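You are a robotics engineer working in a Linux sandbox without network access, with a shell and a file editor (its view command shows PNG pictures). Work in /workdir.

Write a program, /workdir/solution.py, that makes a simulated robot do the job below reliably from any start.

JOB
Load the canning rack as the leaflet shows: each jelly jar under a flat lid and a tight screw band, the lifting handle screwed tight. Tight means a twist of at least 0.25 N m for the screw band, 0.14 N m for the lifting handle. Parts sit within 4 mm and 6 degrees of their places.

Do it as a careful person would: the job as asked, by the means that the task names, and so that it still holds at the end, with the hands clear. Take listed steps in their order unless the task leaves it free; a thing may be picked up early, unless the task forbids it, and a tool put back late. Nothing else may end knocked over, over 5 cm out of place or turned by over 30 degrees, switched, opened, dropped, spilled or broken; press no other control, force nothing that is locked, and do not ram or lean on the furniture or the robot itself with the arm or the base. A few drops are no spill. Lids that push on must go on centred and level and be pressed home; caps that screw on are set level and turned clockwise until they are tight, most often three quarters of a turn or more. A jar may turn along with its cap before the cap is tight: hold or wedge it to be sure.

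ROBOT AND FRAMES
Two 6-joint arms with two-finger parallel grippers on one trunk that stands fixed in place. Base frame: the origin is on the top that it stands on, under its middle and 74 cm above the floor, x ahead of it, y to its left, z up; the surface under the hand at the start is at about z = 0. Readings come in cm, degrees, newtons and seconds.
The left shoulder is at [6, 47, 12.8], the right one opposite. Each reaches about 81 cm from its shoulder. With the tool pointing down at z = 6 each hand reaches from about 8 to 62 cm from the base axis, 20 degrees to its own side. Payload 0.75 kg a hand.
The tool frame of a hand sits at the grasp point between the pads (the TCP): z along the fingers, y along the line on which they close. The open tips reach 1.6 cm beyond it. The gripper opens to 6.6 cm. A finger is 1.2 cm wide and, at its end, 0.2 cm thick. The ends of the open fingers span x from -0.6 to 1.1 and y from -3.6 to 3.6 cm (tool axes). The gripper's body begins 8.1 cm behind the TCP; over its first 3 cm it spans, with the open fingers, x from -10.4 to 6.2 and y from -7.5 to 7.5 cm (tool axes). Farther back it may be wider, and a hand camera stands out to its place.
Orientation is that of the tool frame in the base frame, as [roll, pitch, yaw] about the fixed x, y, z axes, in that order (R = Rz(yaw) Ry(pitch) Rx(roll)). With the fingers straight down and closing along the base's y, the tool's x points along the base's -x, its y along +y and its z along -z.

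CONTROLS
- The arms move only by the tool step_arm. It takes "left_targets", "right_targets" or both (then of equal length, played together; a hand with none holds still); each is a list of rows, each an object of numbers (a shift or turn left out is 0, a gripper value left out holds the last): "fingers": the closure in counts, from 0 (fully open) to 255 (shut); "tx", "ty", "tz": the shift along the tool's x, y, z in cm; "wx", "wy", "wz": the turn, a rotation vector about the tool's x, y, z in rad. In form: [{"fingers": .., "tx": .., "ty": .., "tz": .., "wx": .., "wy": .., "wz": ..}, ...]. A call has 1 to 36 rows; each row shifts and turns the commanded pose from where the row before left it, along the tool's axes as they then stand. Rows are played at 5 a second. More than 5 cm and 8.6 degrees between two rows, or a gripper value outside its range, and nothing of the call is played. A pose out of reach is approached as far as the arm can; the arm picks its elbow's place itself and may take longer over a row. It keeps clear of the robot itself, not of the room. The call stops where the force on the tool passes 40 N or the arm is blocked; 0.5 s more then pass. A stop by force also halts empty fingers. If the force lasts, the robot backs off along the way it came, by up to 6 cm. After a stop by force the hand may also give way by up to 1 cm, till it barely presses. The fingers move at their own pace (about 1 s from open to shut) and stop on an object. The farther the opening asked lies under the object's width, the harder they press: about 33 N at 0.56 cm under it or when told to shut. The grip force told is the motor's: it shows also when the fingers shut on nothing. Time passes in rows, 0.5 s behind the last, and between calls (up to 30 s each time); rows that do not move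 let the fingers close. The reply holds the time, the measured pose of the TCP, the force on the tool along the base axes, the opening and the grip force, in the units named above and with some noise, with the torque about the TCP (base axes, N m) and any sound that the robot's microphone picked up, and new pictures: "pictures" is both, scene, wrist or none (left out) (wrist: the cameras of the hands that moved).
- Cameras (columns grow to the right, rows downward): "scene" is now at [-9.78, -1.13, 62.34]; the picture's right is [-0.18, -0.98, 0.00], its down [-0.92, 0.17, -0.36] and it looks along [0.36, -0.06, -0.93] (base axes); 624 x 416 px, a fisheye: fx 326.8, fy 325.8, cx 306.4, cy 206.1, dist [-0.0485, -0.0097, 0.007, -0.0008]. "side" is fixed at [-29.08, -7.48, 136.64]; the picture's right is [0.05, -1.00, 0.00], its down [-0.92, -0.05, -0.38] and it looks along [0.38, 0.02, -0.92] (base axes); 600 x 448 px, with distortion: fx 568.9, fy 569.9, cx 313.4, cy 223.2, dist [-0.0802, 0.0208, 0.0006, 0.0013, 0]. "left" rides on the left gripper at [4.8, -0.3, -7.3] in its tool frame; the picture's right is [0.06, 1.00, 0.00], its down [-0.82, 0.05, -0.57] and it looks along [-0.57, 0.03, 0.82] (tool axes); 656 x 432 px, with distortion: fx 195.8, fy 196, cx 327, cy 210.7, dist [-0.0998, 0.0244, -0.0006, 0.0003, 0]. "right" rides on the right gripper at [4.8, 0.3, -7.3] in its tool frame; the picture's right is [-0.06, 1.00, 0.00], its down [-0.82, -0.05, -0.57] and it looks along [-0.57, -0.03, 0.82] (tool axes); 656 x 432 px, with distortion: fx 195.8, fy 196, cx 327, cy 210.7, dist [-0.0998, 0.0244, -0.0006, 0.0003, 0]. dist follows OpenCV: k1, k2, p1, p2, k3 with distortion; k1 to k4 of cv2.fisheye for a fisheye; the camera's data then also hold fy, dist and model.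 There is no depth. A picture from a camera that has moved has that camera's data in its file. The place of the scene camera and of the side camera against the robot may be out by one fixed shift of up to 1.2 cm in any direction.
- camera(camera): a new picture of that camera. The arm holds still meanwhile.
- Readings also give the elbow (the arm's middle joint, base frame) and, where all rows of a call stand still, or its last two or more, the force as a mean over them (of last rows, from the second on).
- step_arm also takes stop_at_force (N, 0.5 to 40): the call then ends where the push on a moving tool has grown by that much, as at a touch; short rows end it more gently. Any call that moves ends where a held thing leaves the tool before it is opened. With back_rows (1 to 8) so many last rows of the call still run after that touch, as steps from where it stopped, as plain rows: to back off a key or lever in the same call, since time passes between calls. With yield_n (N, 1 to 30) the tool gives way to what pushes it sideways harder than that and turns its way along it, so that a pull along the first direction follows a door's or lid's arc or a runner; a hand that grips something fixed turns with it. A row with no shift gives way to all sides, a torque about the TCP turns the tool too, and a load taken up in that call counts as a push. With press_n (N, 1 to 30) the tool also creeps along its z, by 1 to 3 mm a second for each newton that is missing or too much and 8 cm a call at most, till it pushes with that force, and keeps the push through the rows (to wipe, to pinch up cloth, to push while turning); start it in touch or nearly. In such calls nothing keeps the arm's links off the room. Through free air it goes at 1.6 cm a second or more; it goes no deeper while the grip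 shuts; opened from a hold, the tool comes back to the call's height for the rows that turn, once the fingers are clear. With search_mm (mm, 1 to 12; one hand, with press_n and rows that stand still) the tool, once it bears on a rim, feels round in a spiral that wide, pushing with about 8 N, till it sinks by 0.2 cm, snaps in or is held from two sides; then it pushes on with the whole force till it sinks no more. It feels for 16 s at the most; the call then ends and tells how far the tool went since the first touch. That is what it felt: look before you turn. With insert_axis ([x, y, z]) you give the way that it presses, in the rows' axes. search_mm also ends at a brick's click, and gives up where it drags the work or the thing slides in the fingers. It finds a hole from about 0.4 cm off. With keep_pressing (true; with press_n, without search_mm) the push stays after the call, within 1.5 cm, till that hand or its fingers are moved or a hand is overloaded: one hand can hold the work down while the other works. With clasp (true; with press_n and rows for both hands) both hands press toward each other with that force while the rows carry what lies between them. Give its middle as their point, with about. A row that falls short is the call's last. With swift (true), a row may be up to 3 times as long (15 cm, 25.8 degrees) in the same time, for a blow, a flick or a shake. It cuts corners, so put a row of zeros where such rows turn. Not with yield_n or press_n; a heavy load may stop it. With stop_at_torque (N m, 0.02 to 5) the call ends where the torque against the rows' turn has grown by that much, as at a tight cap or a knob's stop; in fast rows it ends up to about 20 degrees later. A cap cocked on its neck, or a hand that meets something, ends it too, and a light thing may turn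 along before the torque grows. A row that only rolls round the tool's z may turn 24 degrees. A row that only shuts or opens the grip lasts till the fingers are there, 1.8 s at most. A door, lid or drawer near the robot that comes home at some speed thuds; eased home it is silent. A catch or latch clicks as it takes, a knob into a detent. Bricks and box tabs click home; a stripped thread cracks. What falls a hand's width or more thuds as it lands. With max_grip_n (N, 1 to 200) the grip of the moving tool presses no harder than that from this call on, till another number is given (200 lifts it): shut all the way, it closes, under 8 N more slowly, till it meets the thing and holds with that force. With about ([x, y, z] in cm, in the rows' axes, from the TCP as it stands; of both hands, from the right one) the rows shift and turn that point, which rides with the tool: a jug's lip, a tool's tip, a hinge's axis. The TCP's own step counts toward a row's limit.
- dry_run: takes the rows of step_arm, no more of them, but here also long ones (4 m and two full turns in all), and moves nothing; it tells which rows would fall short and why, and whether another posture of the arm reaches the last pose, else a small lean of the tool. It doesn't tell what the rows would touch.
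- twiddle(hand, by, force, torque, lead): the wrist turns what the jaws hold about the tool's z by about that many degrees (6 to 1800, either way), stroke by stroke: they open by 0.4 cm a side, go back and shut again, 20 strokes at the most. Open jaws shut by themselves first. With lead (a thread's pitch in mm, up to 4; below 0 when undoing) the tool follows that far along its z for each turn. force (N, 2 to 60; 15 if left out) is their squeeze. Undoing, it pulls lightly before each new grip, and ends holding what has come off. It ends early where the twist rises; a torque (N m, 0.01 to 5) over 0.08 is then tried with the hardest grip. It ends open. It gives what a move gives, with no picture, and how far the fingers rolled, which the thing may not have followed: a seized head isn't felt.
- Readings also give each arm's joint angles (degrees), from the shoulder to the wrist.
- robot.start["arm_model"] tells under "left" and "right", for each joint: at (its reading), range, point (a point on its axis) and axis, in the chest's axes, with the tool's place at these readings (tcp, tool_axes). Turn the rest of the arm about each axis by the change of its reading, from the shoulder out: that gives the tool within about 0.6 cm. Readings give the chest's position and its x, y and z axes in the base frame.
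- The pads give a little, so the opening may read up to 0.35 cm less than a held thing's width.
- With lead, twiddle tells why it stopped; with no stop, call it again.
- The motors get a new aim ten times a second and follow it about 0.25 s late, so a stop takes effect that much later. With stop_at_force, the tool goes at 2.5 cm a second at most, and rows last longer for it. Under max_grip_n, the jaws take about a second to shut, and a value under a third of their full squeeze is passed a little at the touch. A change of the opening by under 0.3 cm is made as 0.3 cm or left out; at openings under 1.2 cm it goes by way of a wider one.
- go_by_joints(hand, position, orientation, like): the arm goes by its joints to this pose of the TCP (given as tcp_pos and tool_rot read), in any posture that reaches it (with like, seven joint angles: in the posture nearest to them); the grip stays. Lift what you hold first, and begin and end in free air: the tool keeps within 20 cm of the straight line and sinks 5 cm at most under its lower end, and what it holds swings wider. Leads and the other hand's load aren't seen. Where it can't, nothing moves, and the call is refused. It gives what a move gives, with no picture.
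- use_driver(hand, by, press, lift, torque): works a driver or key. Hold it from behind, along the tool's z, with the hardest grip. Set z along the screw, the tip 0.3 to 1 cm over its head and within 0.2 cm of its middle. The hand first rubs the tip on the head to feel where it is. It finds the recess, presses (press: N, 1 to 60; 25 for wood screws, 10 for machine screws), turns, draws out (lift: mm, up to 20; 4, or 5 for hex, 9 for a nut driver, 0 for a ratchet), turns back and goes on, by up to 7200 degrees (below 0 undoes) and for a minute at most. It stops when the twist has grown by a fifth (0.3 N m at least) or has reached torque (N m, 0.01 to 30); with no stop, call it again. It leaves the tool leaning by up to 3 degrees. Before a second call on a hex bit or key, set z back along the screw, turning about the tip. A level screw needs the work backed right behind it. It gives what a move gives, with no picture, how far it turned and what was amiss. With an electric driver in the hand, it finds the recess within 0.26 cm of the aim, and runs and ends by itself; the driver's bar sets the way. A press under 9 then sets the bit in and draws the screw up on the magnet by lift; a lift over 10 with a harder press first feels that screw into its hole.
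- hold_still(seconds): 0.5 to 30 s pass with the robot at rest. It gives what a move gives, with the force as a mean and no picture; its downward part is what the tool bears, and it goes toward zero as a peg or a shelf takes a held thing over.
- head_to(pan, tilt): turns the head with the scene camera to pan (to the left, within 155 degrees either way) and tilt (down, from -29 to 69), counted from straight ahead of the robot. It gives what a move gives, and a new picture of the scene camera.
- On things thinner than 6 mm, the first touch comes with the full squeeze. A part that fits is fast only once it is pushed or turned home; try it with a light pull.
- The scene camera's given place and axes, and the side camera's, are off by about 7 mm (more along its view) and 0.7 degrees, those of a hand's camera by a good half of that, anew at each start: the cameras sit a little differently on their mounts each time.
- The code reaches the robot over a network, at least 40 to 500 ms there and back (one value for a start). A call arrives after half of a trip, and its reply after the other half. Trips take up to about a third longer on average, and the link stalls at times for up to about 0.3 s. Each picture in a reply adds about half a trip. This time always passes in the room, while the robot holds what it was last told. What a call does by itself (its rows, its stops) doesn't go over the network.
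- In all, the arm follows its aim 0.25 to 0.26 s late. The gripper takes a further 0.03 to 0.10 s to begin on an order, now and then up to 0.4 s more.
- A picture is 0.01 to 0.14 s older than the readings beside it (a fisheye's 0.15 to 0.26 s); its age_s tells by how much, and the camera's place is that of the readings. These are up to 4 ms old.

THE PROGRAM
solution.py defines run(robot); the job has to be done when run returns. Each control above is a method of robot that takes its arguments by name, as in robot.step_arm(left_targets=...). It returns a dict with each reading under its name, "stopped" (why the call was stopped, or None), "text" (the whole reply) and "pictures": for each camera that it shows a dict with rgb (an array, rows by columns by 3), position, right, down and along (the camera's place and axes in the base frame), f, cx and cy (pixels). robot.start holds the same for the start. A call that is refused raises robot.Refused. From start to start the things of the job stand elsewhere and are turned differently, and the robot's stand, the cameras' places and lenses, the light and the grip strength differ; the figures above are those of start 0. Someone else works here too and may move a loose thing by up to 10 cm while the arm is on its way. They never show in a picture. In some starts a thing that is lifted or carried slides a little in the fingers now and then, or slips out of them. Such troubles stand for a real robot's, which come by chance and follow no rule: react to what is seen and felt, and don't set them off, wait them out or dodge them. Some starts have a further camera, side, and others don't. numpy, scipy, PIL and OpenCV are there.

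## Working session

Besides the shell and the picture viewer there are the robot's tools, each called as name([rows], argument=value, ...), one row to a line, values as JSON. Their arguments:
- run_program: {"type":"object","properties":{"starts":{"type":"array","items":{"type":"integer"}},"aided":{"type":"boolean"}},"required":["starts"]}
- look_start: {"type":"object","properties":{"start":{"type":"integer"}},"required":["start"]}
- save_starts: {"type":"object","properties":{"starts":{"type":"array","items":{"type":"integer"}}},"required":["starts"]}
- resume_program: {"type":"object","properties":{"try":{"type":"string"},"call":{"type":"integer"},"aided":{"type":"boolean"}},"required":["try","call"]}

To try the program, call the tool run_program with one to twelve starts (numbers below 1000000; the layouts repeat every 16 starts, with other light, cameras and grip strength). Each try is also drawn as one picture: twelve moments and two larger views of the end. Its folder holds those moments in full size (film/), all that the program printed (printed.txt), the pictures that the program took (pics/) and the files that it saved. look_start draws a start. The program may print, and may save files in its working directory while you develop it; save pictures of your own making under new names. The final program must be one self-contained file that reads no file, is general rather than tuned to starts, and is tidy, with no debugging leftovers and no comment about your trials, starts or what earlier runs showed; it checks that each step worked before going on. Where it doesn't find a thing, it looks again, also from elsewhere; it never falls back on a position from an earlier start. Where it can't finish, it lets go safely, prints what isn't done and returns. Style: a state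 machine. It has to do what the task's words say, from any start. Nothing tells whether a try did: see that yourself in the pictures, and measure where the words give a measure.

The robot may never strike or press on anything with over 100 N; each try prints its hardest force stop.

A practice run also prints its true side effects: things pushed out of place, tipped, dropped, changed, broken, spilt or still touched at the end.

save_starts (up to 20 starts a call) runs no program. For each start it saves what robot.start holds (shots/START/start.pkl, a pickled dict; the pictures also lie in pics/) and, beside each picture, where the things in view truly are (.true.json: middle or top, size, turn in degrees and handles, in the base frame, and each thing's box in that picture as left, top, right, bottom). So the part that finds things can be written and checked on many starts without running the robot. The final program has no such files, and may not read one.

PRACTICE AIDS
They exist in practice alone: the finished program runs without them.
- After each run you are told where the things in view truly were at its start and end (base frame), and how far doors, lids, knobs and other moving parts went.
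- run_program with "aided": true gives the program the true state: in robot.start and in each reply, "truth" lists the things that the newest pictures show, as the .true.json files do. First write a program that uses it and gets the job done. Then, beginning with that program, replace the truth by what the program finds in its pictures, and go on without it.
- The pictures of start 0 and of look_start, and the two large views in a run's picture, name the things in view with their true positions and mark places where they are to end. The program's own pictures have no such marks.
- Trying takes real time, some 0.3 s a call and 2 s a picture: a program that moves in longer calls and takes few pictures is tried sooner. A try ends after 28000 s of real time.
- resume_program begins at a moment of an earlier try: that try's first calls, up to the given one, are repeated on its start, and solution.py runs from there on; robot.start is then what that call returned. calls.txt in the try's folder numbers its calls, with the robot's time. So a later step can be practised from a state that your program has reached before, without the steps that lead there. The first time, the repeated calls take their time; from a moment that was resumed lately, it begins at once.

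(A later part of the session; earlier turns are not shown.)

```bash
cd /workdir; sed -n 331,600p src/f_job.py; cat dev/harness.py dev/cfg.py dev/log.py build.sh
```

```text
    # ------------------------------------------------------------ states: carrying

    def fetch(self):
        """Picks up the chosen part, after seeing it twice in the same place."""
        arm, thing, liked = self.arm, self.thing, 0.0
        for looks in range(6):
            pose = self.room.plan_grip(arm, thing, liked) if thing.upright else None
            if pose is None:
                return self.choose
            entry, liked = entry_of(thing.kind, *pose), wrap(heading_of(-pose[1][:, 0]) - arm.bearing(thing.p))
            if looks > 1 and gap(entry, arm.p) < 0.8 and angle_between(pose[1], arm.R) < 5 * DEG:
                break
            height = entry[2] if looks else max(entry[2] + 2, self.cruising_height(arm))
            self.travel(arm, at_height(entry, height), pose[1])
            before, thing = thing, self.spot_again(arm, thing)
            if thing is None:
                return self.lost_sight(before)
        else:
            raise Trouble(f"the hand does not get over the {thing.kind.name}")
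        self.room.things.remove(thing)
        self.grip(arm, thing.kind, *pose, thing.kind.width)
        self.lift(arm, thing)
        return self.deliver

    def deliver(self):
        """Decides where the held part goes."""
        arm, kind = self.arm, self.arm.load.kind
        if lean(-arm.load.axis) > 45 * DEG:
            return self.stand_handle
        if self.number not in self.room.empty(kind):
            self.number = self.room.empty(kind)[0]
        askew = lean(-arm.load.axis) > (4 if kind in (BAND, HANDLE) else 12) * DEG
        early = any(self.room.empty(other) for other in LEAFLET_ORDER[:LEAFLET_ORDER.index(kind)])
        if askew or early or self.fumbles > 1 or arm not in self.setters(kind, self.number):
            return self.relay
        return self.put_in_rack

    def relay(self):
        """Sets the part down where the hand that is to rack it can take it straight from above."""
        arm, kind = self.arm, self.arm.load.kind
        plan = self.room.plan_relay(arm, arm if arm in self.setters(kind, self.number) else self.other(arm))
        if plan is None:
            raise Trouble(f"there is no room to pass the {kind.name} on")
        spot, heading = plan
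        self.set_down(arm, spot.p, heading, 0.3)
        self.room.things.append(spot)
        self.let_go(arm, kind)
        return self.choose

    def put_in_rack(self):
        """Sets the held part on its place in the rack, after a fresh look at that place."""
        arm, kind, number = self.arm, self.arm.load.kind, self.number
        below = {LID: JAR, BAND: LID}.get(kind)
        for view, rack_seen in self.view_place(arm, number):
            self.see_load(arm, view)
            seen = below and measure(view, self.room.part(below, number))
            if seen or (rack_seen and not below):
                break
        else:
            self.unchecked = below and (below, number)
            raise Trouble(f"the place for the {kind.name} is not to be seen")
        point = at_height(seen.p if below else self.room.place(number), TOUCH_Z[kind])
        if below:
            self.room.record(number, seen)
        if kind is BAND and rack_seen:
            point = (point + at_height(self.room.part(JAR, number).p, TOUCH_Z[kind])) / 2
        liked = 160 * DEG if kind in (BAND, HANDLE) else wrap(arm.heading - arm.bearing(point))
        plan = self.room.plan_heading(arm, arm.load, point, liked, spare=-0.5)
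        if plan is None:
            raise Trouble(f"the place for the {kind.name} is out of reach")
        self.unchecked = kind, number
        self.set_down(arm, point, plan[1], {JAR: CUP_Z, HANDLE: STUD_Z}.get(kind, TOUCH_Z[LID] + 0.3))
        self.room.record(number, Thing(kind, point))
        arm.load = None
        if kind in (BAND, HANDLE):
            return self.screw_band if kind is BAND else self.screw_handle
        self.let_go(arm, kind)
        return self.choose

    def take_lid_off(self):
        """Picks up a lid that lies off the middle of its jar, closing across the way it is off."""
        lid, jar = self.room.part(LID, self.number), self.room.part(JAR, self.number)
        liked = wrap(heading_of(lid.p - jar.p) - self.nearest(lid.p).bearing(lid.p), np.pi)
        self.regrip(lid, liked)
        del self.room.racked[LID, self.number]
        self.lift(self.arm, lid)
        return self.put_in_rack

    def fetch_rod(self):
        """Picks up the lying handle by its rod, after seeing it twice in the same place."""
        handle, arms = self.thing, self.arms
        for looks in range(6):
            plan = self.room.plan_rod_grip(arms, handle)
            if plan is None:
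                return self.choose if looks else self.look_closer
            arm, p, R = plan
            entry, arms = p - 3.5 * R[:, 2], [self.take_over(arm)]
            if looks > 1 and gap(entry, arm.p) < 0.8 and angle_between(R, arm.R) < 5 * DEG:
                break
            self.travel(arm, entry if looks else at_height(entry, 14.5), R)
            before, handle = handle, self.spot_again(arm, handle)
            if handle is None or handle.upright:
                return self.lost_sight(before)
        else:
            raise Trouble("the hand does not get over the handle")
        self.room.things.remove(handle)
        arm.set_fingers(ROD_OPENING)
        self.grip(arm, HANDLE, p, R, ROD_WIDTH)
        self.lift(arm, handle)
        return self.stand_handle

    def stand_handle(self):
        """Stands the handle on the table, so that it can be taken by its knob."""
        arm = self.arm
        taker = arm if arm in self.setters(HANDLE, STUD) else self.other(arm)
        plan = self.room.plan_standing(arm, taker)
        if plan is None:
            raise Trouble("there is no room to stand the handle up")
        spot, p, R = plan
        heading = heading_of(R[:, 2]) + np.pi * (arm.load.axis[0] > 0)
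        self.rise(arm, 17)
        self.swing(arm, p + 9 * UP, R)
        arm.move(p + 3 * UP, R)
        self.see_load(arm, arm.look())
        p, R = pose_for(arm.load, spot.p, heading)
        arm.move(p + 1.2 * UP, R)
        arm.settle(p + 1.2 * UP, R)
        arm.creep(p - 0.5 * UP, R, -UP, step=0.3)
        self.room.things.append(spot)
        self.withdraw(arm, 6)
        self.park(arm)
        return self.choose

    # ------------------------------------------------------------ states: screwing

    def take_hold(self):
        """Grips a band or the handle in the rack again, with the wrist wound back."""
        self.regrip(self.thing, 160 * DEG)
        return self.screw_band if self.thing.kind is BAND else self.screw_handle

    def screw_band(self):
        """Runs a band down its thread with one hand, pressing so that the jar does not turn along."""
        arm, axis = self.arm, self.room.part(BAND, self.number).p
        self.rounds[self.number] += 1
        for stroke in range(3):
            if stroke:
                self.wind_back(arm, BAND, axis)
            for roll in np.linspace(arm.aim[5], JOINT_HIGH[5], 4)[1:]:
                arm.screw(axis, roll, 7.0)
        self.withdraw(arm, 2.5)
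        return self.choose

    def tighten_band(self):
        """One hand holds the jar while the other twists its band tight."""
        number = self.number
        self.unchecked = BAND, number
        band = self.see_part(self.take_over(self.nearest(self.room.place(number))), BAND, number)
        plan = band and self.room.plan_two_hands(band.p)
        if plan is None:
            raise Trouble("there is no way to hold the jar and its band")
        (holder, *hold), (turner, heading, elevation) = plan
        point, slips = at_height(band.p, TURN_Z), 0
        self.park(self.arm)
        self.reach_in(holder, JAR, *side_pose(at_height(band.p, HOLD_Z), *hold))
        self.reach_in(turner, BAND, *side_pose(point, heading + SWEEP, elevation))
        for sweeps in range(MAX_SWEEPS):
            if sweeps:
                turner.release()
                turner.follow([turner.model.joints(*side_pose(point, heading + turn, elevation)) for turn in (0, SWEEP)])
                self.grip(turner, BAND, *side_pose(point, heading + SWEEP, elevation), BAND.width)
            held, turned = self.twist_against(holder, turner, point, heading, elevation)
            slips += held + turned > 0.85 * (HOLDER_TWIST + TURNER_TWIST)
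            if (held > HOLDER_TWIST and turned > TURNER_TWIST) or slips == 3:
                self.tight.add((BAND, number))
                break
        for arm in (turner, holder):
            self.withdraw(arm, 6)
            self.park(arm)
        if (BAND, number) not in self.tight:
            raise Trouble("the band does not get tight")
        return self.choose

    def reach_in(self, arm, kind, p, R):
        high, behind, near, _ = way_in(p, R)
        self.swing(arm, *high)
        arm.move(*behind)
        arm.move(*near, step=1.0)
        self.grip(arm, kind, p, R, kind.width)

    def twist_against(self, holder, turner, point, heading, elevation):
        """One short sweep of the turning hand; the greatest twists that the two hands then feel against each other."""
        twists = []
        for turn in np.linspace(SWEEP, -SWEEP, 5)[1:]:
            holder.read(turner.follow([turner.model.joints(*side_pose(point, heading + turn, elevation))], 2, free=False))
            twists.append((-holder.twist, turner.twist))
            if -holder.twist > HOLDER_TWIST and turner.twist > TURNER_TWIST:
                return twists[-1]
        return max(twists, key=sum)

    def screw_handle(self):
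        """Screws the handle onto the stud till the twist rises, then pressing so that the rack does not turn along."""
        arm, axis, stiff = self.arm, self.room.place(STUD), 0
        for _ in range(MAX_HANDLE_STEPS):
            if arm.aim[5] > JOINT_HIGH[5] - 3 * DEG:
                self.wind_back(arm, HANDLE, axis)
            roll = min(arm.aim[5] + (7 if stiff else 14) * DEG, JOINT_HIGH[5])
            arm.screw(axis, roll, FIRM_PRESS + stiff if stiff else LIGHT_PRESS)
            stiff = stiff + 1 if arm.twist > 0.6 * HANDLE_TWIST else 0
            if arm.twist > HANDLE_TWIST or (stiff > 3 and arm.twist > 0.75 * HANDLE_TWIST):
                self.tight.add((HANDLE, STUD))
                self.withdraw(arm, 3.5)
                return self.choose
            if stiff > 5:
                break
        raise Trouble("the handle does not get tight")

    # ------------------------------------------------------------ states: ending, well or not

    def recover(self):
        """Frees the hands that carry nothing, then starts again from a fresh look at the table."""
        for arm in sorted(self.arms, key=lambda arm: -arm.p[2]):
            arm.relax()
            if arm.load is not None and arm.still_holds():
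                self.fumbles += 1
            elif arm.p[2] < self.room.ceiling() + TIP + 1 or arm.opening < FULL_OPENING - 0.3:
                self.withdraw(arm, 6 if lean(-arm.R[:, 2]) > 12 * DEG else 3)
                self.park(arm)
        return self.survey

    def finish(self):
        for arm in self.arms:
            self.park(arm)
        print("The rack is loaded.")

    def give_up(self):
        """Sets down what is held, clears the hands and tells what is left to do."""
        for arm in self.arms:
            for step in (self.set_aside, self.clear_hand):
                try:
                    step(arm)
                except (Trouble, ValueError) as trouble:
                    print(f"give_up: {trouble}")
        for kind in LEAFLET_ORDER:
            if self.room.empty(kind) or self.slack(kind):
                print(f"Not done: {kind.name}s: {len(self.room.empty(kind))} not in place, {len(self.slack(kind))} not tight.")

    def set_aside(self, arm):
        """Lowers a load, as it is held, onto a free spot of the table."""
        for spot in self.room.free_spots(arm.load.kind, [arm])[:1] if arm.load else ():
            self.park(arm)
            R = facing(arm.bearing(spot.p))
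            p = at_height(spot.p, -(outline_of(arm.load) @ R[2]).min())
            self.travel(arm, p + 1.5 * UP, R)
            arm.creep(p - 0.3 * UP, R, -UP, step=0.4)

    def clear_hand(self, arm):
        self.withdraw(arm, 4)
        self.park(arm)


def run(robot):
    job = Job(robot)
    while job.state:
        job.step()
RESUME = None
VERBOSE = True
STOP_AT = None
G = {}
NAMES = {'homemade jelly jar': JAR, 'flat lid': LID, 'screw band': BAND, 'lifting handle': HANDLE}
def say(*a):
    if VERBOSE: print('   ', G['robot'].n, *a)
def plain(t): return None if t is None else (t.kind.name, t.p.copy(), t.axis.copy(), t.score, t.measured)
KIND = {k.name: k for k in (JAR, LID, BAND, HANDLE)}
def unplain(t):
    if t is None: return None
    x = Thing(KIND[t[0]], t[1], t[2]); x.score, x.measured = t[3:]; return x
def freeze(v, job):
    if isinstance(v, Thing): return ('@thing', plain(v), next((i for i, t in enumerate(job.room.things) if t is v), None))
    if isinstance(v, Kind): return ('@kind', v.name)
    if isinstance(v, Arm): return ('@arm', job.arms.index(v))
    if callable(v) and hasattr(v, '__self__'): return ('@state', v.__name__)
    if isinstance(v, (list, set, tuple)): return ('@' + type(v).__name__, [freeze(x, job) for x in v])
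    if isinstance(v, dict): return ('@' + type(v).__name__, [(freeze(a, job), freeze(b, job)) for a, b in v.items()])
    return v
def thaw(v, job, things=None):
    if not (isinstance(v, tuple) and v and isinstance(v[0], str) and v[0][0] == '@'): return v
    t = v[0][1:]
    if t == 'thing': return things[v[2]] if things and v[2] is not None else unplain(v[1])
    if t == 'kind': return KIND[v[1]]
    if t == 'arm': return job.arms[v[1]]
    if t == 'state': return getattr(job, v[1])
    if t in ('dict', 'Counter'): return (dict if t == 'dict' else Counter)({thaw(a, job, things): thaw(b, job, things) for a, b in v[1]})
    return dict(list=list, set=set, tuple=tuple)[t](thaw(x, job, things) for x in v[1])
def snapshot(job):
    f = lambda o, skip: {k: freeze(v, job) for k, v in vars(o).items() if k not in skip and not isinstance(v, View)}
    return dict(job=f(job, ('robot', 'calibration', 'arms', 'room')), room=f(job.room, ('calibration', 'arms')), cal=(job.calibration.x.copy(), job.calibration.P.copy()),
                arms=[f(a, ('robot', 'model')) for a in job.arms], mounts=[(a.model.mount_p, a.model.mount_R) for a in job.arms], start=G['start'])
def restore(robot, path):
    st = pickle.load(open(path, 'rb')); now = robot.start; robot.start = G['start'] = st['start']; job = Job(robot)
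    job.calibration.x, job.calibration.P = st['cal']
    for k, v in st['room'].items(): setattr(job.room, k, thaw(v, job))
    for k, v in st['job'].items(): setattr(job, k, thaw(v, job, job.room.things))
    for a, d, m in zip(job.arms, st['arms'], st['mounts']):
        for k, v in d.items(): setattr(a, k, thaw(v, job))
        a.model.mount_p, a.model.mount_R = m; a.read(now)
    robot.n = int(path.split('_')[-1][:-4]); return job
# ---- hooks
import sys as _sys
def caller(n=2): return _sys._getframe(n).f_code.co_name
def reading(arm, key): return np.array(G['robot'].last[arm.side + '_' + key])
def off_truth(t):
    T = [x for x in G['robot'].truth or [] if NAMES.get(x['name']) is t.kind]
    if not T: return ''
    x = min(T, key=lambda x: np.linalg.norm(x['centre'] - t.middle)); d = t.middle - x['centre']
    return 'err %s tilt %.1f/%.1f%s' % (d, lean(t.axis) / DEG, x['tilt'], ' BIG' if np.hypot(*d[:2]) > 0.4 or abs(d[2]) > 0.5 else '')
def brief(t): return None if t is None else '%s %s %.2f %s' % (t.kind.name, t.p, t.score, off_truth(t))
def hook(owner, name, after):
    old = getattr(owner, name) if owner else globals()[name]
    def new(*a, **k):
        who, n = caller(), G['robot'].n; before = a[0].p if isinstance(a[0], Arm) else None
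        r = old(*a, **k); after(dict(r=r, who=who, calls=G['robot'].n - n, before=before), *a, **k); return r
    if owner: setattr(owner, name, new)
    else: globals()[name] = new
def _look(h, arm):
    v = h['r']; arm.robot.note('view', dict(tag=h['who'], state=G['job'].state.__name__, side=arm.side, p=v.p, R=v.R, tool=(arm.p, arm.R), opening=arm.opening, q=arm.q, x=arm.model.calibration.x.copy(),
                                mount=arm.model.mount(), load=plain(arm.load), number=G['job'].number), None)
hook(Arm, 'look', _look)
def _check(h, arm, view):
    c = arm.model.calibration; arm.robot.note('placed', dict(p=view.p, R=view.R, tool=(arm.p, arm.R), ok=h['r'], x=c.x.copy()), None)
    T = [x['centre'][:2] for x in G['robot'].truth or [] if x['name'] == 'canning rack']
    say('rack', h['r'], c.rack[:2], '%.1f' % (c.rack_turn / DEG), c.rack[:2] - T[0] if T else '')
hook(Arm, 'check_rack', _check)
hook(Arm, 'settle', lambda h, arm, p, R, *a, **k: say('settle', arm.side, p, 'from', h['before'] - p, 'to', arm.p - p, 'tilt %.1f' % (angle_between(R, arm.R) / DEG), 'calls', h['calls']))
hook(Arm, 'creep', lambda h, arm, p, R, *a, **k: say('creep left %.2f' % h['r'], p, 'miss', arm.p - p, 'F', reading(arm, 'force'), 'calls', h['calls']))
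hook(Arm, 'set_fingers', lambda h, arm, opening, **k: opening < 1 and say('grip', arm.side, arm.opening, reading(arm, 'gripper_force'), 'moved', arm.p - h['before'], 'M', reading(arm, 'moment')))
hook(Arm, 'screw', lambda h, arm, axis, roll, force: say('screw q6 %.0f' % (arm.q[5] / DEG), 'off', (arm.p - axis)[:2], 'z %.2f' % arm.p[2], 'f', force, 'F', reading(arm, 'force'), 'twist', arm.twist, 'open', arm.opening))
hook(Arm, 'follow', lambda h, arm, path, rest=0, free=True: rest == 2 and say('two hands turner', arm.twist, 'holder', reading(G['job'].other(arm), 'moment')[2], 'F', reading(arm, 'force')))
hook(None, 'measure', lambda h, view, thing, **k: h['who'] in ('see_part', 'put_in_rack') and say('measure', thing.kind.name, thing.p, '->', brief(h['r'])))
hook(Job, 'spot_again', lambda h, job, arm, thing: say('spot', thing.p, '->', brief(h['r'])))
hook(None, 'measure_held', lambda h, view, load, p, R: say('held', 'unseen' if h['r'] is load else 'shift %s' % (h['r'].p - load.p), 'axis', h['r'].axis, off_truth(h['r'].carried(p, R))))
hook(Room, 'survey', lambda h, room, view: [say('   survey', brief(t)) for t in room.things])
def run(robot):
    robot = G['robot'] = Logged(robot)
    G['start'] = {k: ({c: dict(p, rgb=p['rgb'][:4, :4]) for c, p in v.items()} if k == 'pictures' else v) for k, v in robot.start.items()}
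    job = G['job'] = restore(robot, RESUME) if RESUME else Job(robot)
    if RESUME and 'prepare' in globals(): prepare(job)
    while job.state:
        name = job.state.__name__
        if name not in ('choose', 'deliver'):
            print(robot.n, 't=%.0f' % robot.time, name, job.arm and job.arm.side, job.thing and job.thing.kind.name, job.number, flush=True)
        pickle.dump(snapshot(job), open('state_%d.pkl' % robot.n, 'wb'))
        if STOP_AT and STOP_AT(job): print('STOP_AT'); return
        try:
            job.step()
        except Exception:
            print(traceback.format_exc()); return
    print('END calls', robot.n, 'time', robot.time, 'troubles', job.troubles)
STOP_AT = lambda job: job.troubles > 7


# ================================================================ DEV HARNESS
import pickle, time, traceback, io, copy
np.set_printoptions(precision=2, suppress=True, linewidth=200)
class Logged:
    def __init__(s, robot, n=0):
        s._r = robot; s.start = robot.start; s.Refused = robot.Refused; s._f = open('log.pkl', 'wb'); s.n = n
        s.truth = robot.start.get('truth'); s.time = 0; s.note('start', {}, robot.start)
    def note(s, name, k, o):
        if o:
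            o = {a: b for a, b in o.items() if a != 'text'}
            o['pictures'] = {c: {a: b for a, b in p.items() if a != 'rgb'} for c, p in (o.get('pictures') or {}).items()}
        pickle.dump((name, k, o, s.n), s._f); s._f.flush()
    def __getattr__(s, n):
        if n.startswith('__'): raise AttributeError(n)
        def f(**k):
            o = getattr(s._r, n)(**k); s.n += 1; s.note(n, k, o); s.time = o.get('time', s.time); s.last = o
            if o.get('pictures'): s.truth = o.get('truth')
            odd = {x: o[x] for x in o if x not in ('text', 'pictures', 'truth', 'stopped') and not x.startswith(('left_', 'right_', 'chest', 'head', 'time')) and 'joints allow' not in x}
            if odd or o.get('stopped'): print('      !', s.n, o.get('stopped'), odd)
            return o
        return f
def readlog(d):
    out = []
    with open(d + '/log.pkl', 'rb') as f:
        while True:
            try: out.append(pickle.load(f))
            except (EOFError, pickle.UnpicklingError): return out
#!/bin/bash
# ./build.sh            -> final solution.py ;  ./build.sh dev/x.py ... -> with dev harness appended
cd /workdir
cat src/*.py > core.py
if [ $# -gt 0 ]; then cat core.py dev/log.py "$@" > solution.py; else cp core.py solution.py; fi
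python3 -m py_compile solution.py && wc -l solution.py
```

View /workdir/pics/layouts.png

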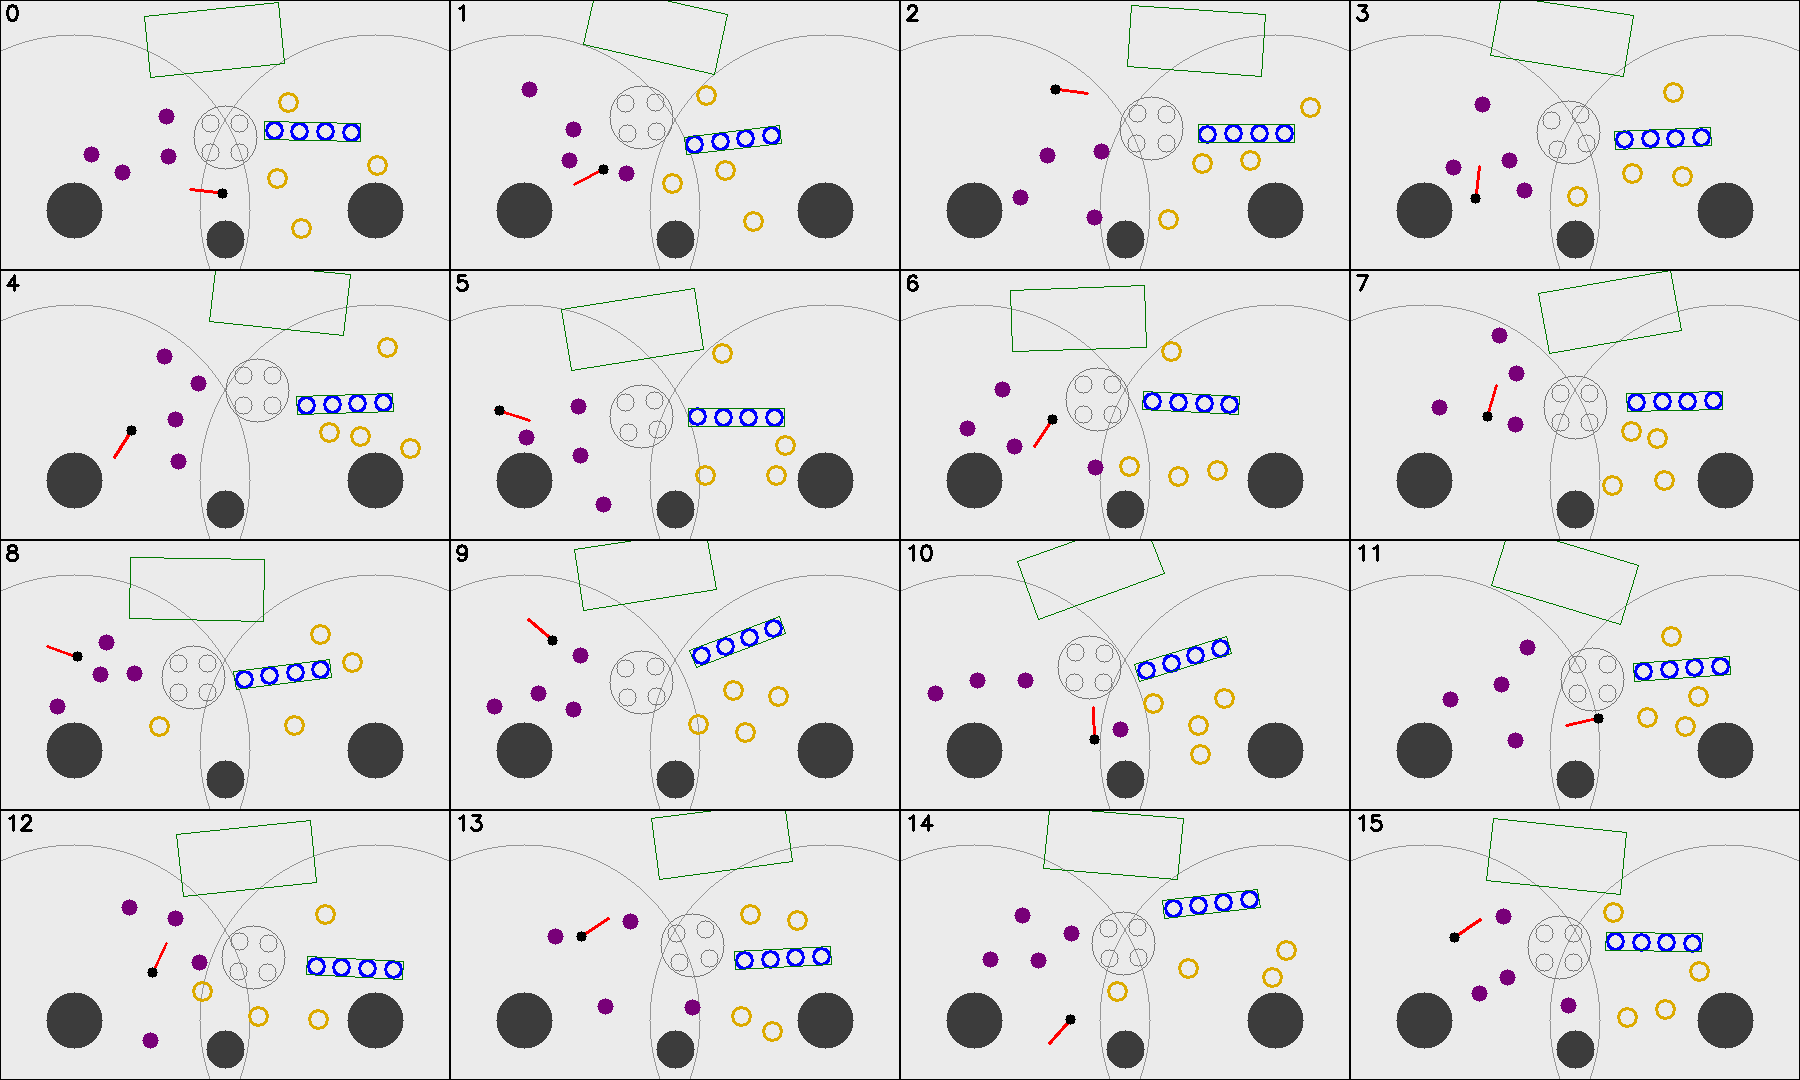

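```bash
cd /workdir; cat dev/fake.py; cat dev/data.py dev/show.py dev/after.py dev/pl.sh; ls runs | tail -14; grep -c . /tmp/mc1.txt; grep -B6 FAILED /tmp/mc1.txt | cut -c1-220 | head -60
```

```text
# kinematic stand-in: python3 dev/fake.py seed0 seed1 [move_p] [slip_p] [-v]
import sys, pickle, time, traceback, io, contextlib
exec(open('/workdir/core.py').read())
np.set_printoptions(precision=2, suppress=True, linewidth=200)
NAMES = {'homemade jelly jar': JAR, 'flat lid': LID, 'screw band': BAND, 'lifting handle': HANDLE}
LOW, HIGH = np.array([-175, -104, 2, -175, -105, -175]) * DEG, np.array([175, 70, 178, 175, 126, 175]) * DEG
class FA:
    pass
class Fake:
    class Refused(Exception): pass
    def __init__(s, seed, move_p, slip_p):
        s.rng = np.random.default_rng(seed); n = seed % 16; s.move_p, s.slip_p = move_p, slip_p
        s.start = pickle.load(open(f'/workdir/shots/{n}/start.pkl', 'rb')); s.T = pickle.load(open(f'/workdir/shots/{n}/truth.pkl', 'rb'))
        s.things, s.scenery, s.notes, s.calls, s.rows = [], [], [], 0, 0
        for t in s.T:
            c = np.array(t['centre']); a = t['yaw'] * DEG; u = towards(a); nn = towards(a + np.pi / 2)
            if t['name'] in NAMES:
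                k = NAMES[t['name']]; s.things.append(Thing(k, c - u * k.height / 2, u) if t['tilt'] > 45 else Thing(k, at_height(c, t['foot_top_z'][0]))); s.things[-1].turned = 0
            if t['name'] == 'canning rack': s.rack, s.turn = at_height(c, 0), wrap(a, np.pi / 2)
            if t['name'] == 'leaflet':
                nn *= np.sign(nn[0]); s.scenery += [(*(c + u * k + nn * (-9.65 + d))[:2], 1.8, h) for k in np.arange(-21, 22, 2) for d, h in LEAFLET_SLOPE]
            if t['name'] == 'lid board': s.scenery += [(*(c + u * k)[:2], 3.1, 0.7) for k in np.arange(-13, 14, 2)]
        s.arms = {}
        for side in ('left', 'right'):
            a = s.arms[side] = FA(); a.side = side; a.shoulder = np.array(s.start['chest position']) + s.start['arm_model'][side]['point'][1]
            a.p = np.array(s.start[side + '_tcp_pos']) - a.shoulder; a.R = Rotation.from_euler('xyz', s.start[side + '_tool_rot'], degrees=True).as_matrix()
            a.q = inverse(a.p, a.R); a.opening, a.held, a.twist = 6.6, None, 0
        s.cups = [s.rack + rot_z(s.turn + k * np.pi / 2) @ [CUP_OFFSET, CUP_OFFSET, 0] for k in range(4)]
    def note(s, *a):
        m = ' '.join(map(str, a)); print('   FAKE', s.calls, m); s.notes.append(m)
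    def pose(s, a): p, R = forward(a.q); return p + a.shoulder, R
    def racked(s, t): return gap(t.p, s.rack) < 9
    def support(s, t):
        if not s.racked(t) or not t.upright: return 0.0
        z = TOUCH_Z[t.kind]; return z + (SEAT_Z[t.kind] - z) * min(t.turned / s.need(t), 1)
    def need(s, t): return (450 if t.kind is BAND else 1440) * DEG
    def columns(s, skip=()):
        c = Room.MAST + [(*x[:2], x[2] - 1.2, x[3]) for x in s.scenery] + [(*s.rack[:2], PLATE_R, PLATE_Z)] + [(*c[:2], 3.4, CUP_Z) for c in s.cups] + [(*a.shoulder[:2], *z) for a in s.arms.values() for z in ((10, 2), (7.5, 20))]
        for t in s.things:
            if t not in skip and (t.upright or t.kind is not HANDLE): c = c + columns_of(t)
            elif t not in skip: c = c + [(*(t.p + t.axis * k)[:2], r, t.p[2] + r) for k, r in [(0.3, 1.4), (10.2, 1.5)] + [(k, .45) for k in range(1, 10)]]
        return np.array(c)
    def collide(s, a):
        p, R = s.pose(a); shape = p + hand_shape(round(a.opening, 1)) @ R.T
        near = [t for t in s.things if gap(t.middle, p) < 2.5 or t is a.held]
        d = distance_to(shape, s.columns(near))
        if d < -0.15 or shape[:, 2].min() < -0.1: s.hits.append(('hand', a.side, round(min(d, shape[:, 2].min()), 2), p.round(1)))
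        if a.held and not s.racked(a.held):
            d = distance_to(outline_of(a.held), s.columns([a.held]))
            if d < -0.15: s.hits.append(('load', a.side, round(d, 2), p.round(1)))
        b = [b for b in s.arms.values() if b is not a][0]; pb, Rb = s.pose(b)
        if gap(p, pb) < 35 and cKDTree(pb + hand_shape(round(b.opening, 1)) @ Rb.T).query(shape)[0].min() < 0.3: s.hits.append(('arms', p.round(1)))
    def fingers(s, a, counts):
        want = 6.6 * (1 - counts / 255); p, R = s.pose(a)
        if want > a.opening:
            a.opening = want
            if a.held: s.drop(a)
            return
        a.opening = want
        for t in s.things:
            l = t.relative(p, R); k = (np.array([PAD_X, 0, PAD_Z]) - l.p) @ l.axis; off = l.p + k * l.axis - [PAD_X, 0, PAD_Z]
            if -0.3 < k < t.kind.height + 0.3 and abs(off[0]) < 0.8 and abs(off[1]) < 0.7 and abs(off[2]) < 0.8:
                w = ROD_WIDTH if t.kind is HANDLE and 1 < k < 9 else t.kind.width
                if t.kind is LID and any(o.kind is BAND and gap(o.p, t.p) < 1 for o in s.things): continue
                if w > a.opening: a.opening, a.held, a.rel = w, t, Thing(t.kind, l.p - [0, off[1] * (not s.racked(t)), 0], l.axis)
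        if a.held: a.slip = s.rng.integers(2, 14) if s.rng.random() < s.slip_p and not s.racked(a.held) else -1
    def drop(s, a):
        t, a.held = a.held, None; fall = t.p[2] - s.support(t)
        if not t.upright or (fall > 0.7 and t.kind is HANDLE):
            t.axis = towards(s.rng.uniform(0, 6.3)) if t.upright else unit(t.axis * [1, 1, 0]); t.p = at_height(t.p, 1.5)
        else: t.axis, t.p = UP, at_height(t.p, s.support(t))
        if fall > 0.7: s.note('dropped', t.kind.name, 'by %.1f' % fall)
    def disturb(s):
        loose = [t for t in s.things if not s.racked(t) and all(a.held is not t for a in s.arms.values())]
        if not loose: return
        t = loose[s.rng.integers(len(loose))] if s.rng.random() < 0.5 or JOB.thing is None else min(loose, key=lambda t: gap(t.middle, JOB.thing.middle))
        for _ in range(30):
            n = Thing(t.kind, at_height(t.p + towards(s.rng.uniform(0, 6.3)) * s.rng.uniform(4, 10), 0 if t.upright else 1.5), t.axis); o = outline_of(n)
            if distance_to(o, s.columns([t])) > 0.5 and distance_to(o * [1, 1, 0], s.columns([t])) > 0.7 and o[:, 0].min() > -6 and np.abs(o[:, 1]).max() < 64 and min(gap(n.middle, a.shoulder) for a in s.arms.values()) < 56 and all(np.linalg.norm(s.pose(a)[0] - x.middle) > 10 for a in s.arms.values() for x in (n, t)):
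                print('   FAKE moved', t.kind.name, t.p, n.p); t.p = n.p; return
    def step_arm(s, left_targets=None, right_targets=None, pictures=None, max_grip_n=None):
        a = s.arms['left' if left_targets else 'right']; rows = left_targets or right_targets; s.calls += 1; s.rows += len(rows); s.hits = []; extra = {}
        assert len(rows) <= 36
        if len(rows) > 8 and s.rng.random() < s.move_p: s.disturb()
        for r in rows:
            if 'fingers' in r:
                if r is rows[0]: s.fingers(a, r['fingers'])
                continue
            t, w = np.array([r.get(k, 0) for k in ('tx', 'ty', 'tz')]), np.array([r.get(k, 0) for k in ('wx', 'wy', 'wz')])
            if np.linalg.norm(t) > 5 or np.linalg.norm(w) > (24 if np.abs(w[:2]).max() < 1e-5 and np.abs(t).max() < 1e-4 else 8.6) * DEG: raise s.Refused(f'row too long {t} {w}')
            a.p, a.R = a.p + a.R @ t, a.R @ from_vector(w); aim = inverse(a.p, a.R)
            if np.any(aim < LOW) or np.any(aim > HIGH) or np.abs(aim - a.q).max() > 60 * DEG:
                s.note('OUT OF REACH', a.side, aim / DEG, a.q / DEG); extra[a.side + ' hand out of reach'] = 1; a.p, a.R = forward(a.q); break
            R0 = s.pose(a)[1]; a.q = np.clip(a.q, aim - JOINT_PLAY, aim + JOINT_PLAY); p, R = s.pose(a); h = a.held
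            if h:
                both = all(b.held for b in s.arms.values()); spin = -to_vector(R @ R0.T)[2]
                seated = s.racked(h) and h.kind in (BAND, HANDLE) and h.p[2] < TOUCH_Z[h.kind] + 0.1
                if seated:
                    limit = s.need(h) + (30 * DEG if both or h.kind is HANDLE else -10 * DEG); h.turned = max(h.turned, min(h.turned + spin, limit))
                    a.twist = 0.05 + max(h.turned - s.need(h), 0) / DEG * 0.05
                    for b in s.arms.values(): b.twist = b.twist if b is a else -0.7 * a.twist * both
                n = a.rel.carried(p, R); low = s.support(h) - n.p[2] if n.upright else 0
                if low > 0: a.q = inverse(p + low * UP - a.shoulder, R); n.p[2] += low
                if both or (seated and low > -0.3): h.p[2] = s.support(h)
                else: h.p, h.axis = n.p, n.axis
                a.slip -= 1
                if a.slip == 0 and not s.racked(h) and distance_to(outline_of(h) * [1, 1, 0], s.columns([h])) > 0.5: s.drop(a); a.opening = 0
            else: a.twist = 0
            s.collide(a)
        if s.hits: s.note('HIT', JOB.state.__name__, len(s.hits), min(s.hits, key=lambda h: h[2] if len(h) > 2 else -9))
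        return dict(s.reply([a.side] if pictures else []), **extra)
    def reply(s, cams):
        out = dict(stopped=None, pictures={c: s.start['pictures'][c] for c in cams})
        for side, a in s.arms.items():
            p, R = s.pose(a); out.update({side + '_tcp_pos': p, side + '_tool_rot': Rotation.from_matrix(R).as_euler('xyz', degrees=True), side + '_opening': a.opening, side + '_moment': [0, 0, a.twist]})
        return out
    def head_to(s, pan, tilt):
        r = s.reply([]); s.calls += 1; R = rot_z(pan * DEG) @ rot_y((90 + tilt) * DEG) @ rot_z(-np.pi / 2)
        r['pictures']['scene'] = dict(s.start['pictures']['scene'], right=R[:, 0], down=R[:, 1], along=R[:, 2]); return r
def find_rack(view): return W.rack + np.r_[W.rng.normal(0, 0.7, 2), 0]
def find_scenery(view, rack): return W.scenery
def copy_of(t, noise=0.0, **k):
    n = Thing(t.kind, t.p + np.r_[W.rng.normal(0, noise, 2), 0], t.axis); n.score = 0.9; vars(n).update(k); return n
def find_things(view, centre, half):
    return [copy_of(t, 0.7 if view.fisheye else 0.1) for t in W.things if np.all(np.abs(t.middle[:2] - centre[:2]) < half) and view.sees(view.project([t.middle]))[0] and all(a.held is not t for a in W.arms.values())]
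def measure(view, thing, free_height=False, spread=1.0):
    T = [t for t in W.things if t.kind is thing.kind and gap(t.middle, thing.middle) < spread * 1.2 and view.sees(view.project(outline_of(t))).mean() > 0.4]
    return copy_of(T[0], 0.04, measured=True) if T else None
def locate(view, thing): return measure(view, thing, spread=2)
def measure_held(view, load, p, R):
    T = [t for t in W.things if t.kind is load.kind and np.linalg.norm(t.middle - load.carried(p, R).middle) < 2]
    return Thing(load.kind, T[0].relative(p, R).p * [1, 0, 1], unit(T[0].relative(p, R).axis * [1, 0, 1])) if T else load
def check_rack(arm, view): arm.model.calibration.x[38:] = [*W.rack[:2], W.turn]; return True
Arm.check_rack = check_rack; ArmModel.add_fingers = lambda *a: True
def attempt(seed, move_p, slip_p, verbose):
    global W, JOB
    W = Fake(seed, move_p, slip_p); JOB = Job(W); out = io.StringIO(); count = Counter(); t0 = time.process_time(); slow = 0
    with contextlib.redirect_stdout(sys.stdout if verbose else out):
        try:
            while JOB.state:
                name = JOB.state.__name__; count[name] += 1; t1 = time.process_time()
                if name not in ('choose', 'deliver'): print(W.calls, name, JOB.arm and JOB.arm.side, JOB.thing and (JOB.thing.kind.name, JOB.thing.p), JOB.number)
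                JOB.step()
        except Exception: W.notes.append(traceback.format_exc()); print(W.notes[-1])
    ok = all(W.racked(t) and abs(t.p[2] - SEAT_Z[t.kind]) < 0.1 and min(gap(t.p, c) for c in W.cups + [W.rack]) < 0.4 for t in W.things)
    msgs = [l for l in out.getvalue().split('\n') if l and not l[0].isdigit() and not l.startswith(('   FAKE', 'The rack'))]
    print(seed, 'L%d' % (seed % 16), 'OK' if ok else 'FAILED', 'calls', W.calls, 'rows', W.rows, 'cpu %.0f' % (time.process_time() - t0), {k: count[k] for k in ('relay', 'survey', 'search', 'recover', 'look_closer')}, flush=True)
    for m, c in Counter(W.notes + msgs).most_common(6): print('      ', c, m[-400:])
if __name__ == '__main__':
    a = [x for x in sys.argv[1:] if x != '-v'] + [0, 0]
    for seed in range(int(a[0]), int(a[1])): attempt(seed, float(a[2]), float(a[3]), '-v' in sys.argv)
import sys, os, glob, json, pickle
sys.path.insert(0,'/workdir')
exec(open('/workdir/core.py').read()); exec(open('/workdir/dev/log.py').read())
NAMES = {'homemade jelly jar': JAR, 'flat lid': LID, 'screw band': BAND, 'lifting handle': HANDLE}
KIND = {k.name: k for k in (JAR, LID, BAND, HANDLE)}
def records(d):
    """one dict per picture taken in a run"""
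    L = readlog(d); files = sorted(glob.glob(d + '/pics/*.png'), key=lambda f: (int(os.path.basename(f).split('_')[0]), f))
    files = [f for f in files if not os.path.basename(f).startswith('000_')]
    out = []; i = 0; x = None
    for name, k, o, n in L[1:]:
        if name == 'view':
            out[-1].update(k); x = k['x']; continue
        if name == 'placed':
            out[-1].update(k); x = k['x']; continue
        if o and o.get('pictures'):
            for cam, pic in o['pictures'].items():
                f = files[i]; i += 1
                assert f.endswith(cam + '.png'), (f, cam, n)
                out.append(dict(file=f, cam=cam, pic=pic, truth=o.get('truth'), n=n, run=d, tag='scene' if cam == 'scene' else None, x=x))
    return out
def view_of(r):
    pic = dict(r['pic'], rgb=cv2.imread(r['file'])[..., ::-1]); v = View(pic)
    if 'p' in r:
        v.p, v.R = r['p'], r['R']; p, R = r['mount']
        for solid in finger_solids(r['opening']):
            corners = np.clip(v.pixels((solid - p) @ R), -3000, 3000).astype(np.int32)
            cv2.fillConvexPoly(v.blind, cv2.convexHull(corners), 1.0)
    v.truth = r['truth']; return v
def all_records(pattern='/workdir/runs/018_*'):
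    return [r for d in sorted(glob.glob(pattern)) for r in records(d)]
if __name__ == '__main__':
    from collections import Counter
    R = all_records(); print(len(R)); print(Counter((r['tag'], r.get('state'), r.get('load') and r['load'][0]) for r in R))
    print(R[0]['truth'][:3]); print([t['name'] for t in R[0]['truth']])
import subprocess,sys
exec(open('/workdir/dev/data.py').read().split("if __name__")[0])
def mont(fs, cols=4, scale=0.7, out='/tmp/m.png'): subprocess.run(['python3','/workdir/mont.py',out,str(cols),str(scale)]+list(fs))
def painted(v):
    c=v.colours; out=np.zeros(v.rgb.shape,np.float32)
    for m,col in ((c.table,(60,120,60)),(c.purple,(255,0,255)),(c.gold,(0,220,255)),(c.wood,(0,80,200)),(c.metal,(255,200,150)),(c.paper,(0,55,105))): out+=m[...,None]*np.array(col)
    return np.clip(out,0,255).astype(np.uint8)
def thing_from(t):
    k = NAMES[t['name']]; c = np.array(t['centre'])
    if 45 < t['tilt'] < 135: ax = towards(t['yaw'] * DEG); return Thing(k, c - ax * k.height / 2, ax)
    return Thing(k, at_height(c, (t['foot_top_z'][0] + c[2] - k.height / 2) / 2))
def target(r):
    """the true thing that a hand view was aimed at"""
    p,Rt=r['tool']; T=[thing_from(t) for t in r['truth'] if t['name'] in NAMES]
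    if r['tag']=='spot_again': 
        t=min(T,key=lambda t:gap(t.middle,p)); return t if gap(t.middle,p)<4 else None
def overlay(v,things,f,zoom=4,half=70,col=(0,0,255)):
    c=v.project(things[0].middle).astype(int); im=np.pad(v.rgb[...,::-1].astype(np.uint8),((half,half),(half,half),(0,0)))
    c=np.clip(c,0,[v.rgb.shape[1]-1,v.rgb.shape[0]-1])
    im=cv2.resize(im[c[1]:c[1]+2*half,c[0]:c[0]+2*half],None,fx=zoom,fy=zoom,interpolation=cv2.INTER_CUBIC)
    for t,col in zip(things,((0,0,255),(255,255,0))):
        for q in (v.project(contour(t,v.p)[0])-c+half+0.5)*zoom: cv2.circle(im,(int(q[0]),int(q[1])),1,col,-1)
    cv2.imwrite(f,im); return f
# pictures taken right after call n of a run:  after.py run:n:count ...
exec(open('/workdir/dev/show.py').read())
fs=[]
for a in sys.argv[1:]:
    d,n,c=a.split(':'); R=[r for r in records('/workdir/runs/'+d) if r['n']>=int(n)][:int(c)]
    fs+=[r['file'] for r in R]; print(a,[(r['n'],r['tag']) for r in R])
    for t in R[-1]['truth'] or []:
        if t['name'] in NAMES and 4<t['tilt'] and t['name']!='lifting handle': print('   ',t['name'],t['centre'],t['yaw'],t['tilt'])
mont(fs,3,0.9)
#!/bin/bash
# pl.sh run from to : verbose log between calls
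f=/workdir/runs/$1/verbose.txt; [ -f $f ] || f=/workdir/runs/$1/printed.txt
grep -v "   survey \|stops so far': [^}]*}$" $f | awk -v a=$2 -v b=$3 '{n=($1=="!")?$2:$1; if (n+0>0) cur=n+0} cur>=a && cur<=b' | cut -c1-${4:-170}
018_start107
019_start0
020_start101
020_start102
020_start103
020_start107
020_start108
020_start109
020_start110
020_start111
020_start112
020_start113
020_start114
020_start115
312
       1 dropped lid by 9.1
       1 dropped lid by 1.3
24 L8 OK calls 918 rows 4711 cpu 14 {'relay': 6, 'survey': 4, 'search': 0, 'recover': 1, 'look_closer': 0}
       1 dropped lid by 9.1
       1 put_in_rack: the lid has left the fingers
25 L9 OK calls 899 rows 4606 cpu 14 {'relay': 6, 'survey': 2, 'search': 0, 'recover': 0, 'look_closer': 0}
26 L10 FAILED calls 793 rows 4340 cpu 16 {'relay': 8, 'survey': 8, 'search': 0, 'recover': 5, 'look_closer': 10}
--
       1 dropped band by 2.0
       1 put_in_rack: the band has left the fingers
30 L14 OK calls 869 rows 4598 cpu 14 {'relay': 4, 'survey': 3, 'search': 0, 'recover': 0, 'look_closer': 0}
31 L15 OK calls 892 rows 4704 cpu 15 {'relay': 4, 'survey': 3, 'search': 0, 'recover': 1, 'look_closer': 0}
       1 dropped jar by 8.9
       1 put_in_rack: the jar has left the fingers
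32 L0 FAILED calls 332 rows 1626 cpu 9 {'relay': 1, 'survey': 10, 'search': 0, 'recover': 8, 'look_closer': 13}
--
       1 HIT tighten_band 1 ('arms', array([26.7, 12.7,  8.4]))
       1 dropped handle by 3.5
       1 put_in_rack: the handle has left the fingers
39 L7 OK calls 874 rows 4613 cpu 14 {'relay': 4, 'survey': 2, 'search': 0, 'recover': 0, 'look_closer': 0}
40 L8 OK calls 883 rows 4546 cpu 14 {'relay': 5, 'survey': 2, 'search': 0, 'recover': 0, 'look_closer': 0}
41 L9 OK calls 902 rows 4561 cpu 14 {'relay': 6, 'survey': 2, 'search': 0, 'recover': 0, 'look_closer': 0}
42 L10 FAILED calls 824 rows 4366 cpu 16 {'relay': 8, 'survey': 7, 'search': 0, 'recover': 5, 'look_closer': 8}
--
       1 relay: the jar has left the fingers
       1 put_in_rack: the band has left the fingers
84 L4 OK calls 884 rows 4388 cpu 14 {'relay': 4, 'survey': 4, 'search': 0, 'recover': 0, 'look_closer': 0}
85 L5 OK calls 923 rows 4765 cpu 16 {'relay': 6, 'survey': 5, 'search': 0, 'recover': 1, 'look_closer': 0}
       1 dropped lid by 7.6
       1 put_in_rack: the lid has left the fingers
86 L6 FAILED calls 827 rows 4603 cpu 17 {'relay': 7, 'survey': 8, 'search': 0, 'recover': 5, 'look_closer': 8}
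--
       1 relay: the band has left the fingers
106 L10 OK calls 962 rows 4896 cpu 17 {'relay': 8, 'survey': 4, 'search': 0, 'recover': 2, 'look_closer': 0}
       1 dropped band by 7.6
       1 dropped band by 9.3
       1 put_in_rack: the band has left the fingers
       1 relay: the band has left the fingers
107 L11 FAILED calls 695 rows 3908 cpu 14 {'relay': 3, 'survey': 9, 'search': 0, 'recover': 6, 'look_closer': 9}
```

```bash
cd /workdir; for s in 111 113 114 103 108; do echo == $s; grep -n "left the\|leaves\|! " runs/020_start$s/printed.txt | grep -v "stops so far': [^}]*}$" | head -4 | cut -c1-260; grep -n "! " runs/020_start$s/printed.txt | head -2 | cut -c1-300; done; grep -A8 FAILED /tmp/mc1.txt | grep "cannot\|no \|Not" | cut -c1-160 | sort | uniq -c
```

```text
== 111
75:      ! 101 stopped in row 5 (left hand): the held thing left the tool; the commanded pose is now the measured one {'stopped in row 5 (left hand)': 'the held thing left the tool; the commanded pose is now the measured one'}
76:put_in_rack: the left hand was stopped: stopped in row 5 (left hand): the held thing left the tool; the commanded pose is now the measured one
75:      ! 101 stopped in row 5 (left hand): the held thing left the tool; the commanded pose is now the measured one {'stopped in row 5 (left hand)': 'the held thing left the tool; the commanded pose is now the measured one'}
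90:      ! 131 stopped in row 16 (left hand): the arm was blocked; the commanded pose is now the measured one {'stops so far': 1, 'stopped in row 16 (left hand)': 'the arm was blocked; the commanded pose is now the measured one'}
== 113
91:put_in_rack: the jar has left the fingers
== 114
150:      ! 278 stopped in row 23 (right hand): the held thing left the tool; the commanded pose is now the measured one {'stopped in row 23 (right hand)': 'the held thing left the tool; the commanded pose is now the measured one'}
151:put_in_rack: the right hand was stopped: stopped in row 23 (right hand): the held thing left the tool; the commanded pose is now the measured one
150:      ! 278 stopped in row 23 (right hand): the held thing left the tool; the commanded pose is now the measured one {'stopped in row 23 (right hand)': 'the held thing left the tool; the commanded pose is now the measured one'}
162:      ! 308 stopped in row 11 (left hand): the force on the tool passed its limit at 47 N (the readings are from after the stop); the commanded pose is now the measured one {'stops so far': '1, the hardest at 47 N', 'stopped in row 11 (left hand)': 'the force on the tool passed its limit at 47 N
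== 103
145:      ! 251 stopped in row 8 (right hand): the held thing left the tool; the commanded pose is now the measured one {'stopped in row 8 (right hand)': 'the held thing left the tool; the commanded pose is now the measured one'}
146:put_in_rack: the right hand was stopped: stopped in row 8 (right hand): the held thing left the tool; the commanded pose is now the measured one
145:      ! 251 stopped in row 8 (right hand): the held thing left the tool; the commanded pose is now the measured one {'stopped in row 8 (right hand)': 'the held thing left the tool; the commanded pose is now the measured one'}
== 108
371:      ! 728 stopped in row 23 (left hand): the held thing left the tool; the commanded pose is now the measured one {'stopped in row 23 (left hand)': 'the held thing left the tool; the commanded pose is now the measured one'}
372:stand_handle: the left hand was stopped: stopped in row 23 (left hand): the held thing left the tool; the commanded pose is now the measured one
371:      ! 728 stopped in row 23 (left hand): the held thing left the tool; the commanded pose is now the measured one {'stopped in row 23 (left hand)': 'the held thing left the tool; the commanded pose is now the measured one'}
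      1        1 Not done: bands: 4 not in place, 4 not tight.
      3        1 Not done: handles: 1 not in place, 1 not tight.
      1        1 Not done: lids: 1 not in place, 0 not tight.
      2        4 look_closer: the handle cannot be gripped where it is
      1        5 look_closer: the handle cannot be gripped where it is
      1        6 look_closer: the handle cannot be gripped where it is
      1        7 look_closer: the lid cannot be gripped where it is
```

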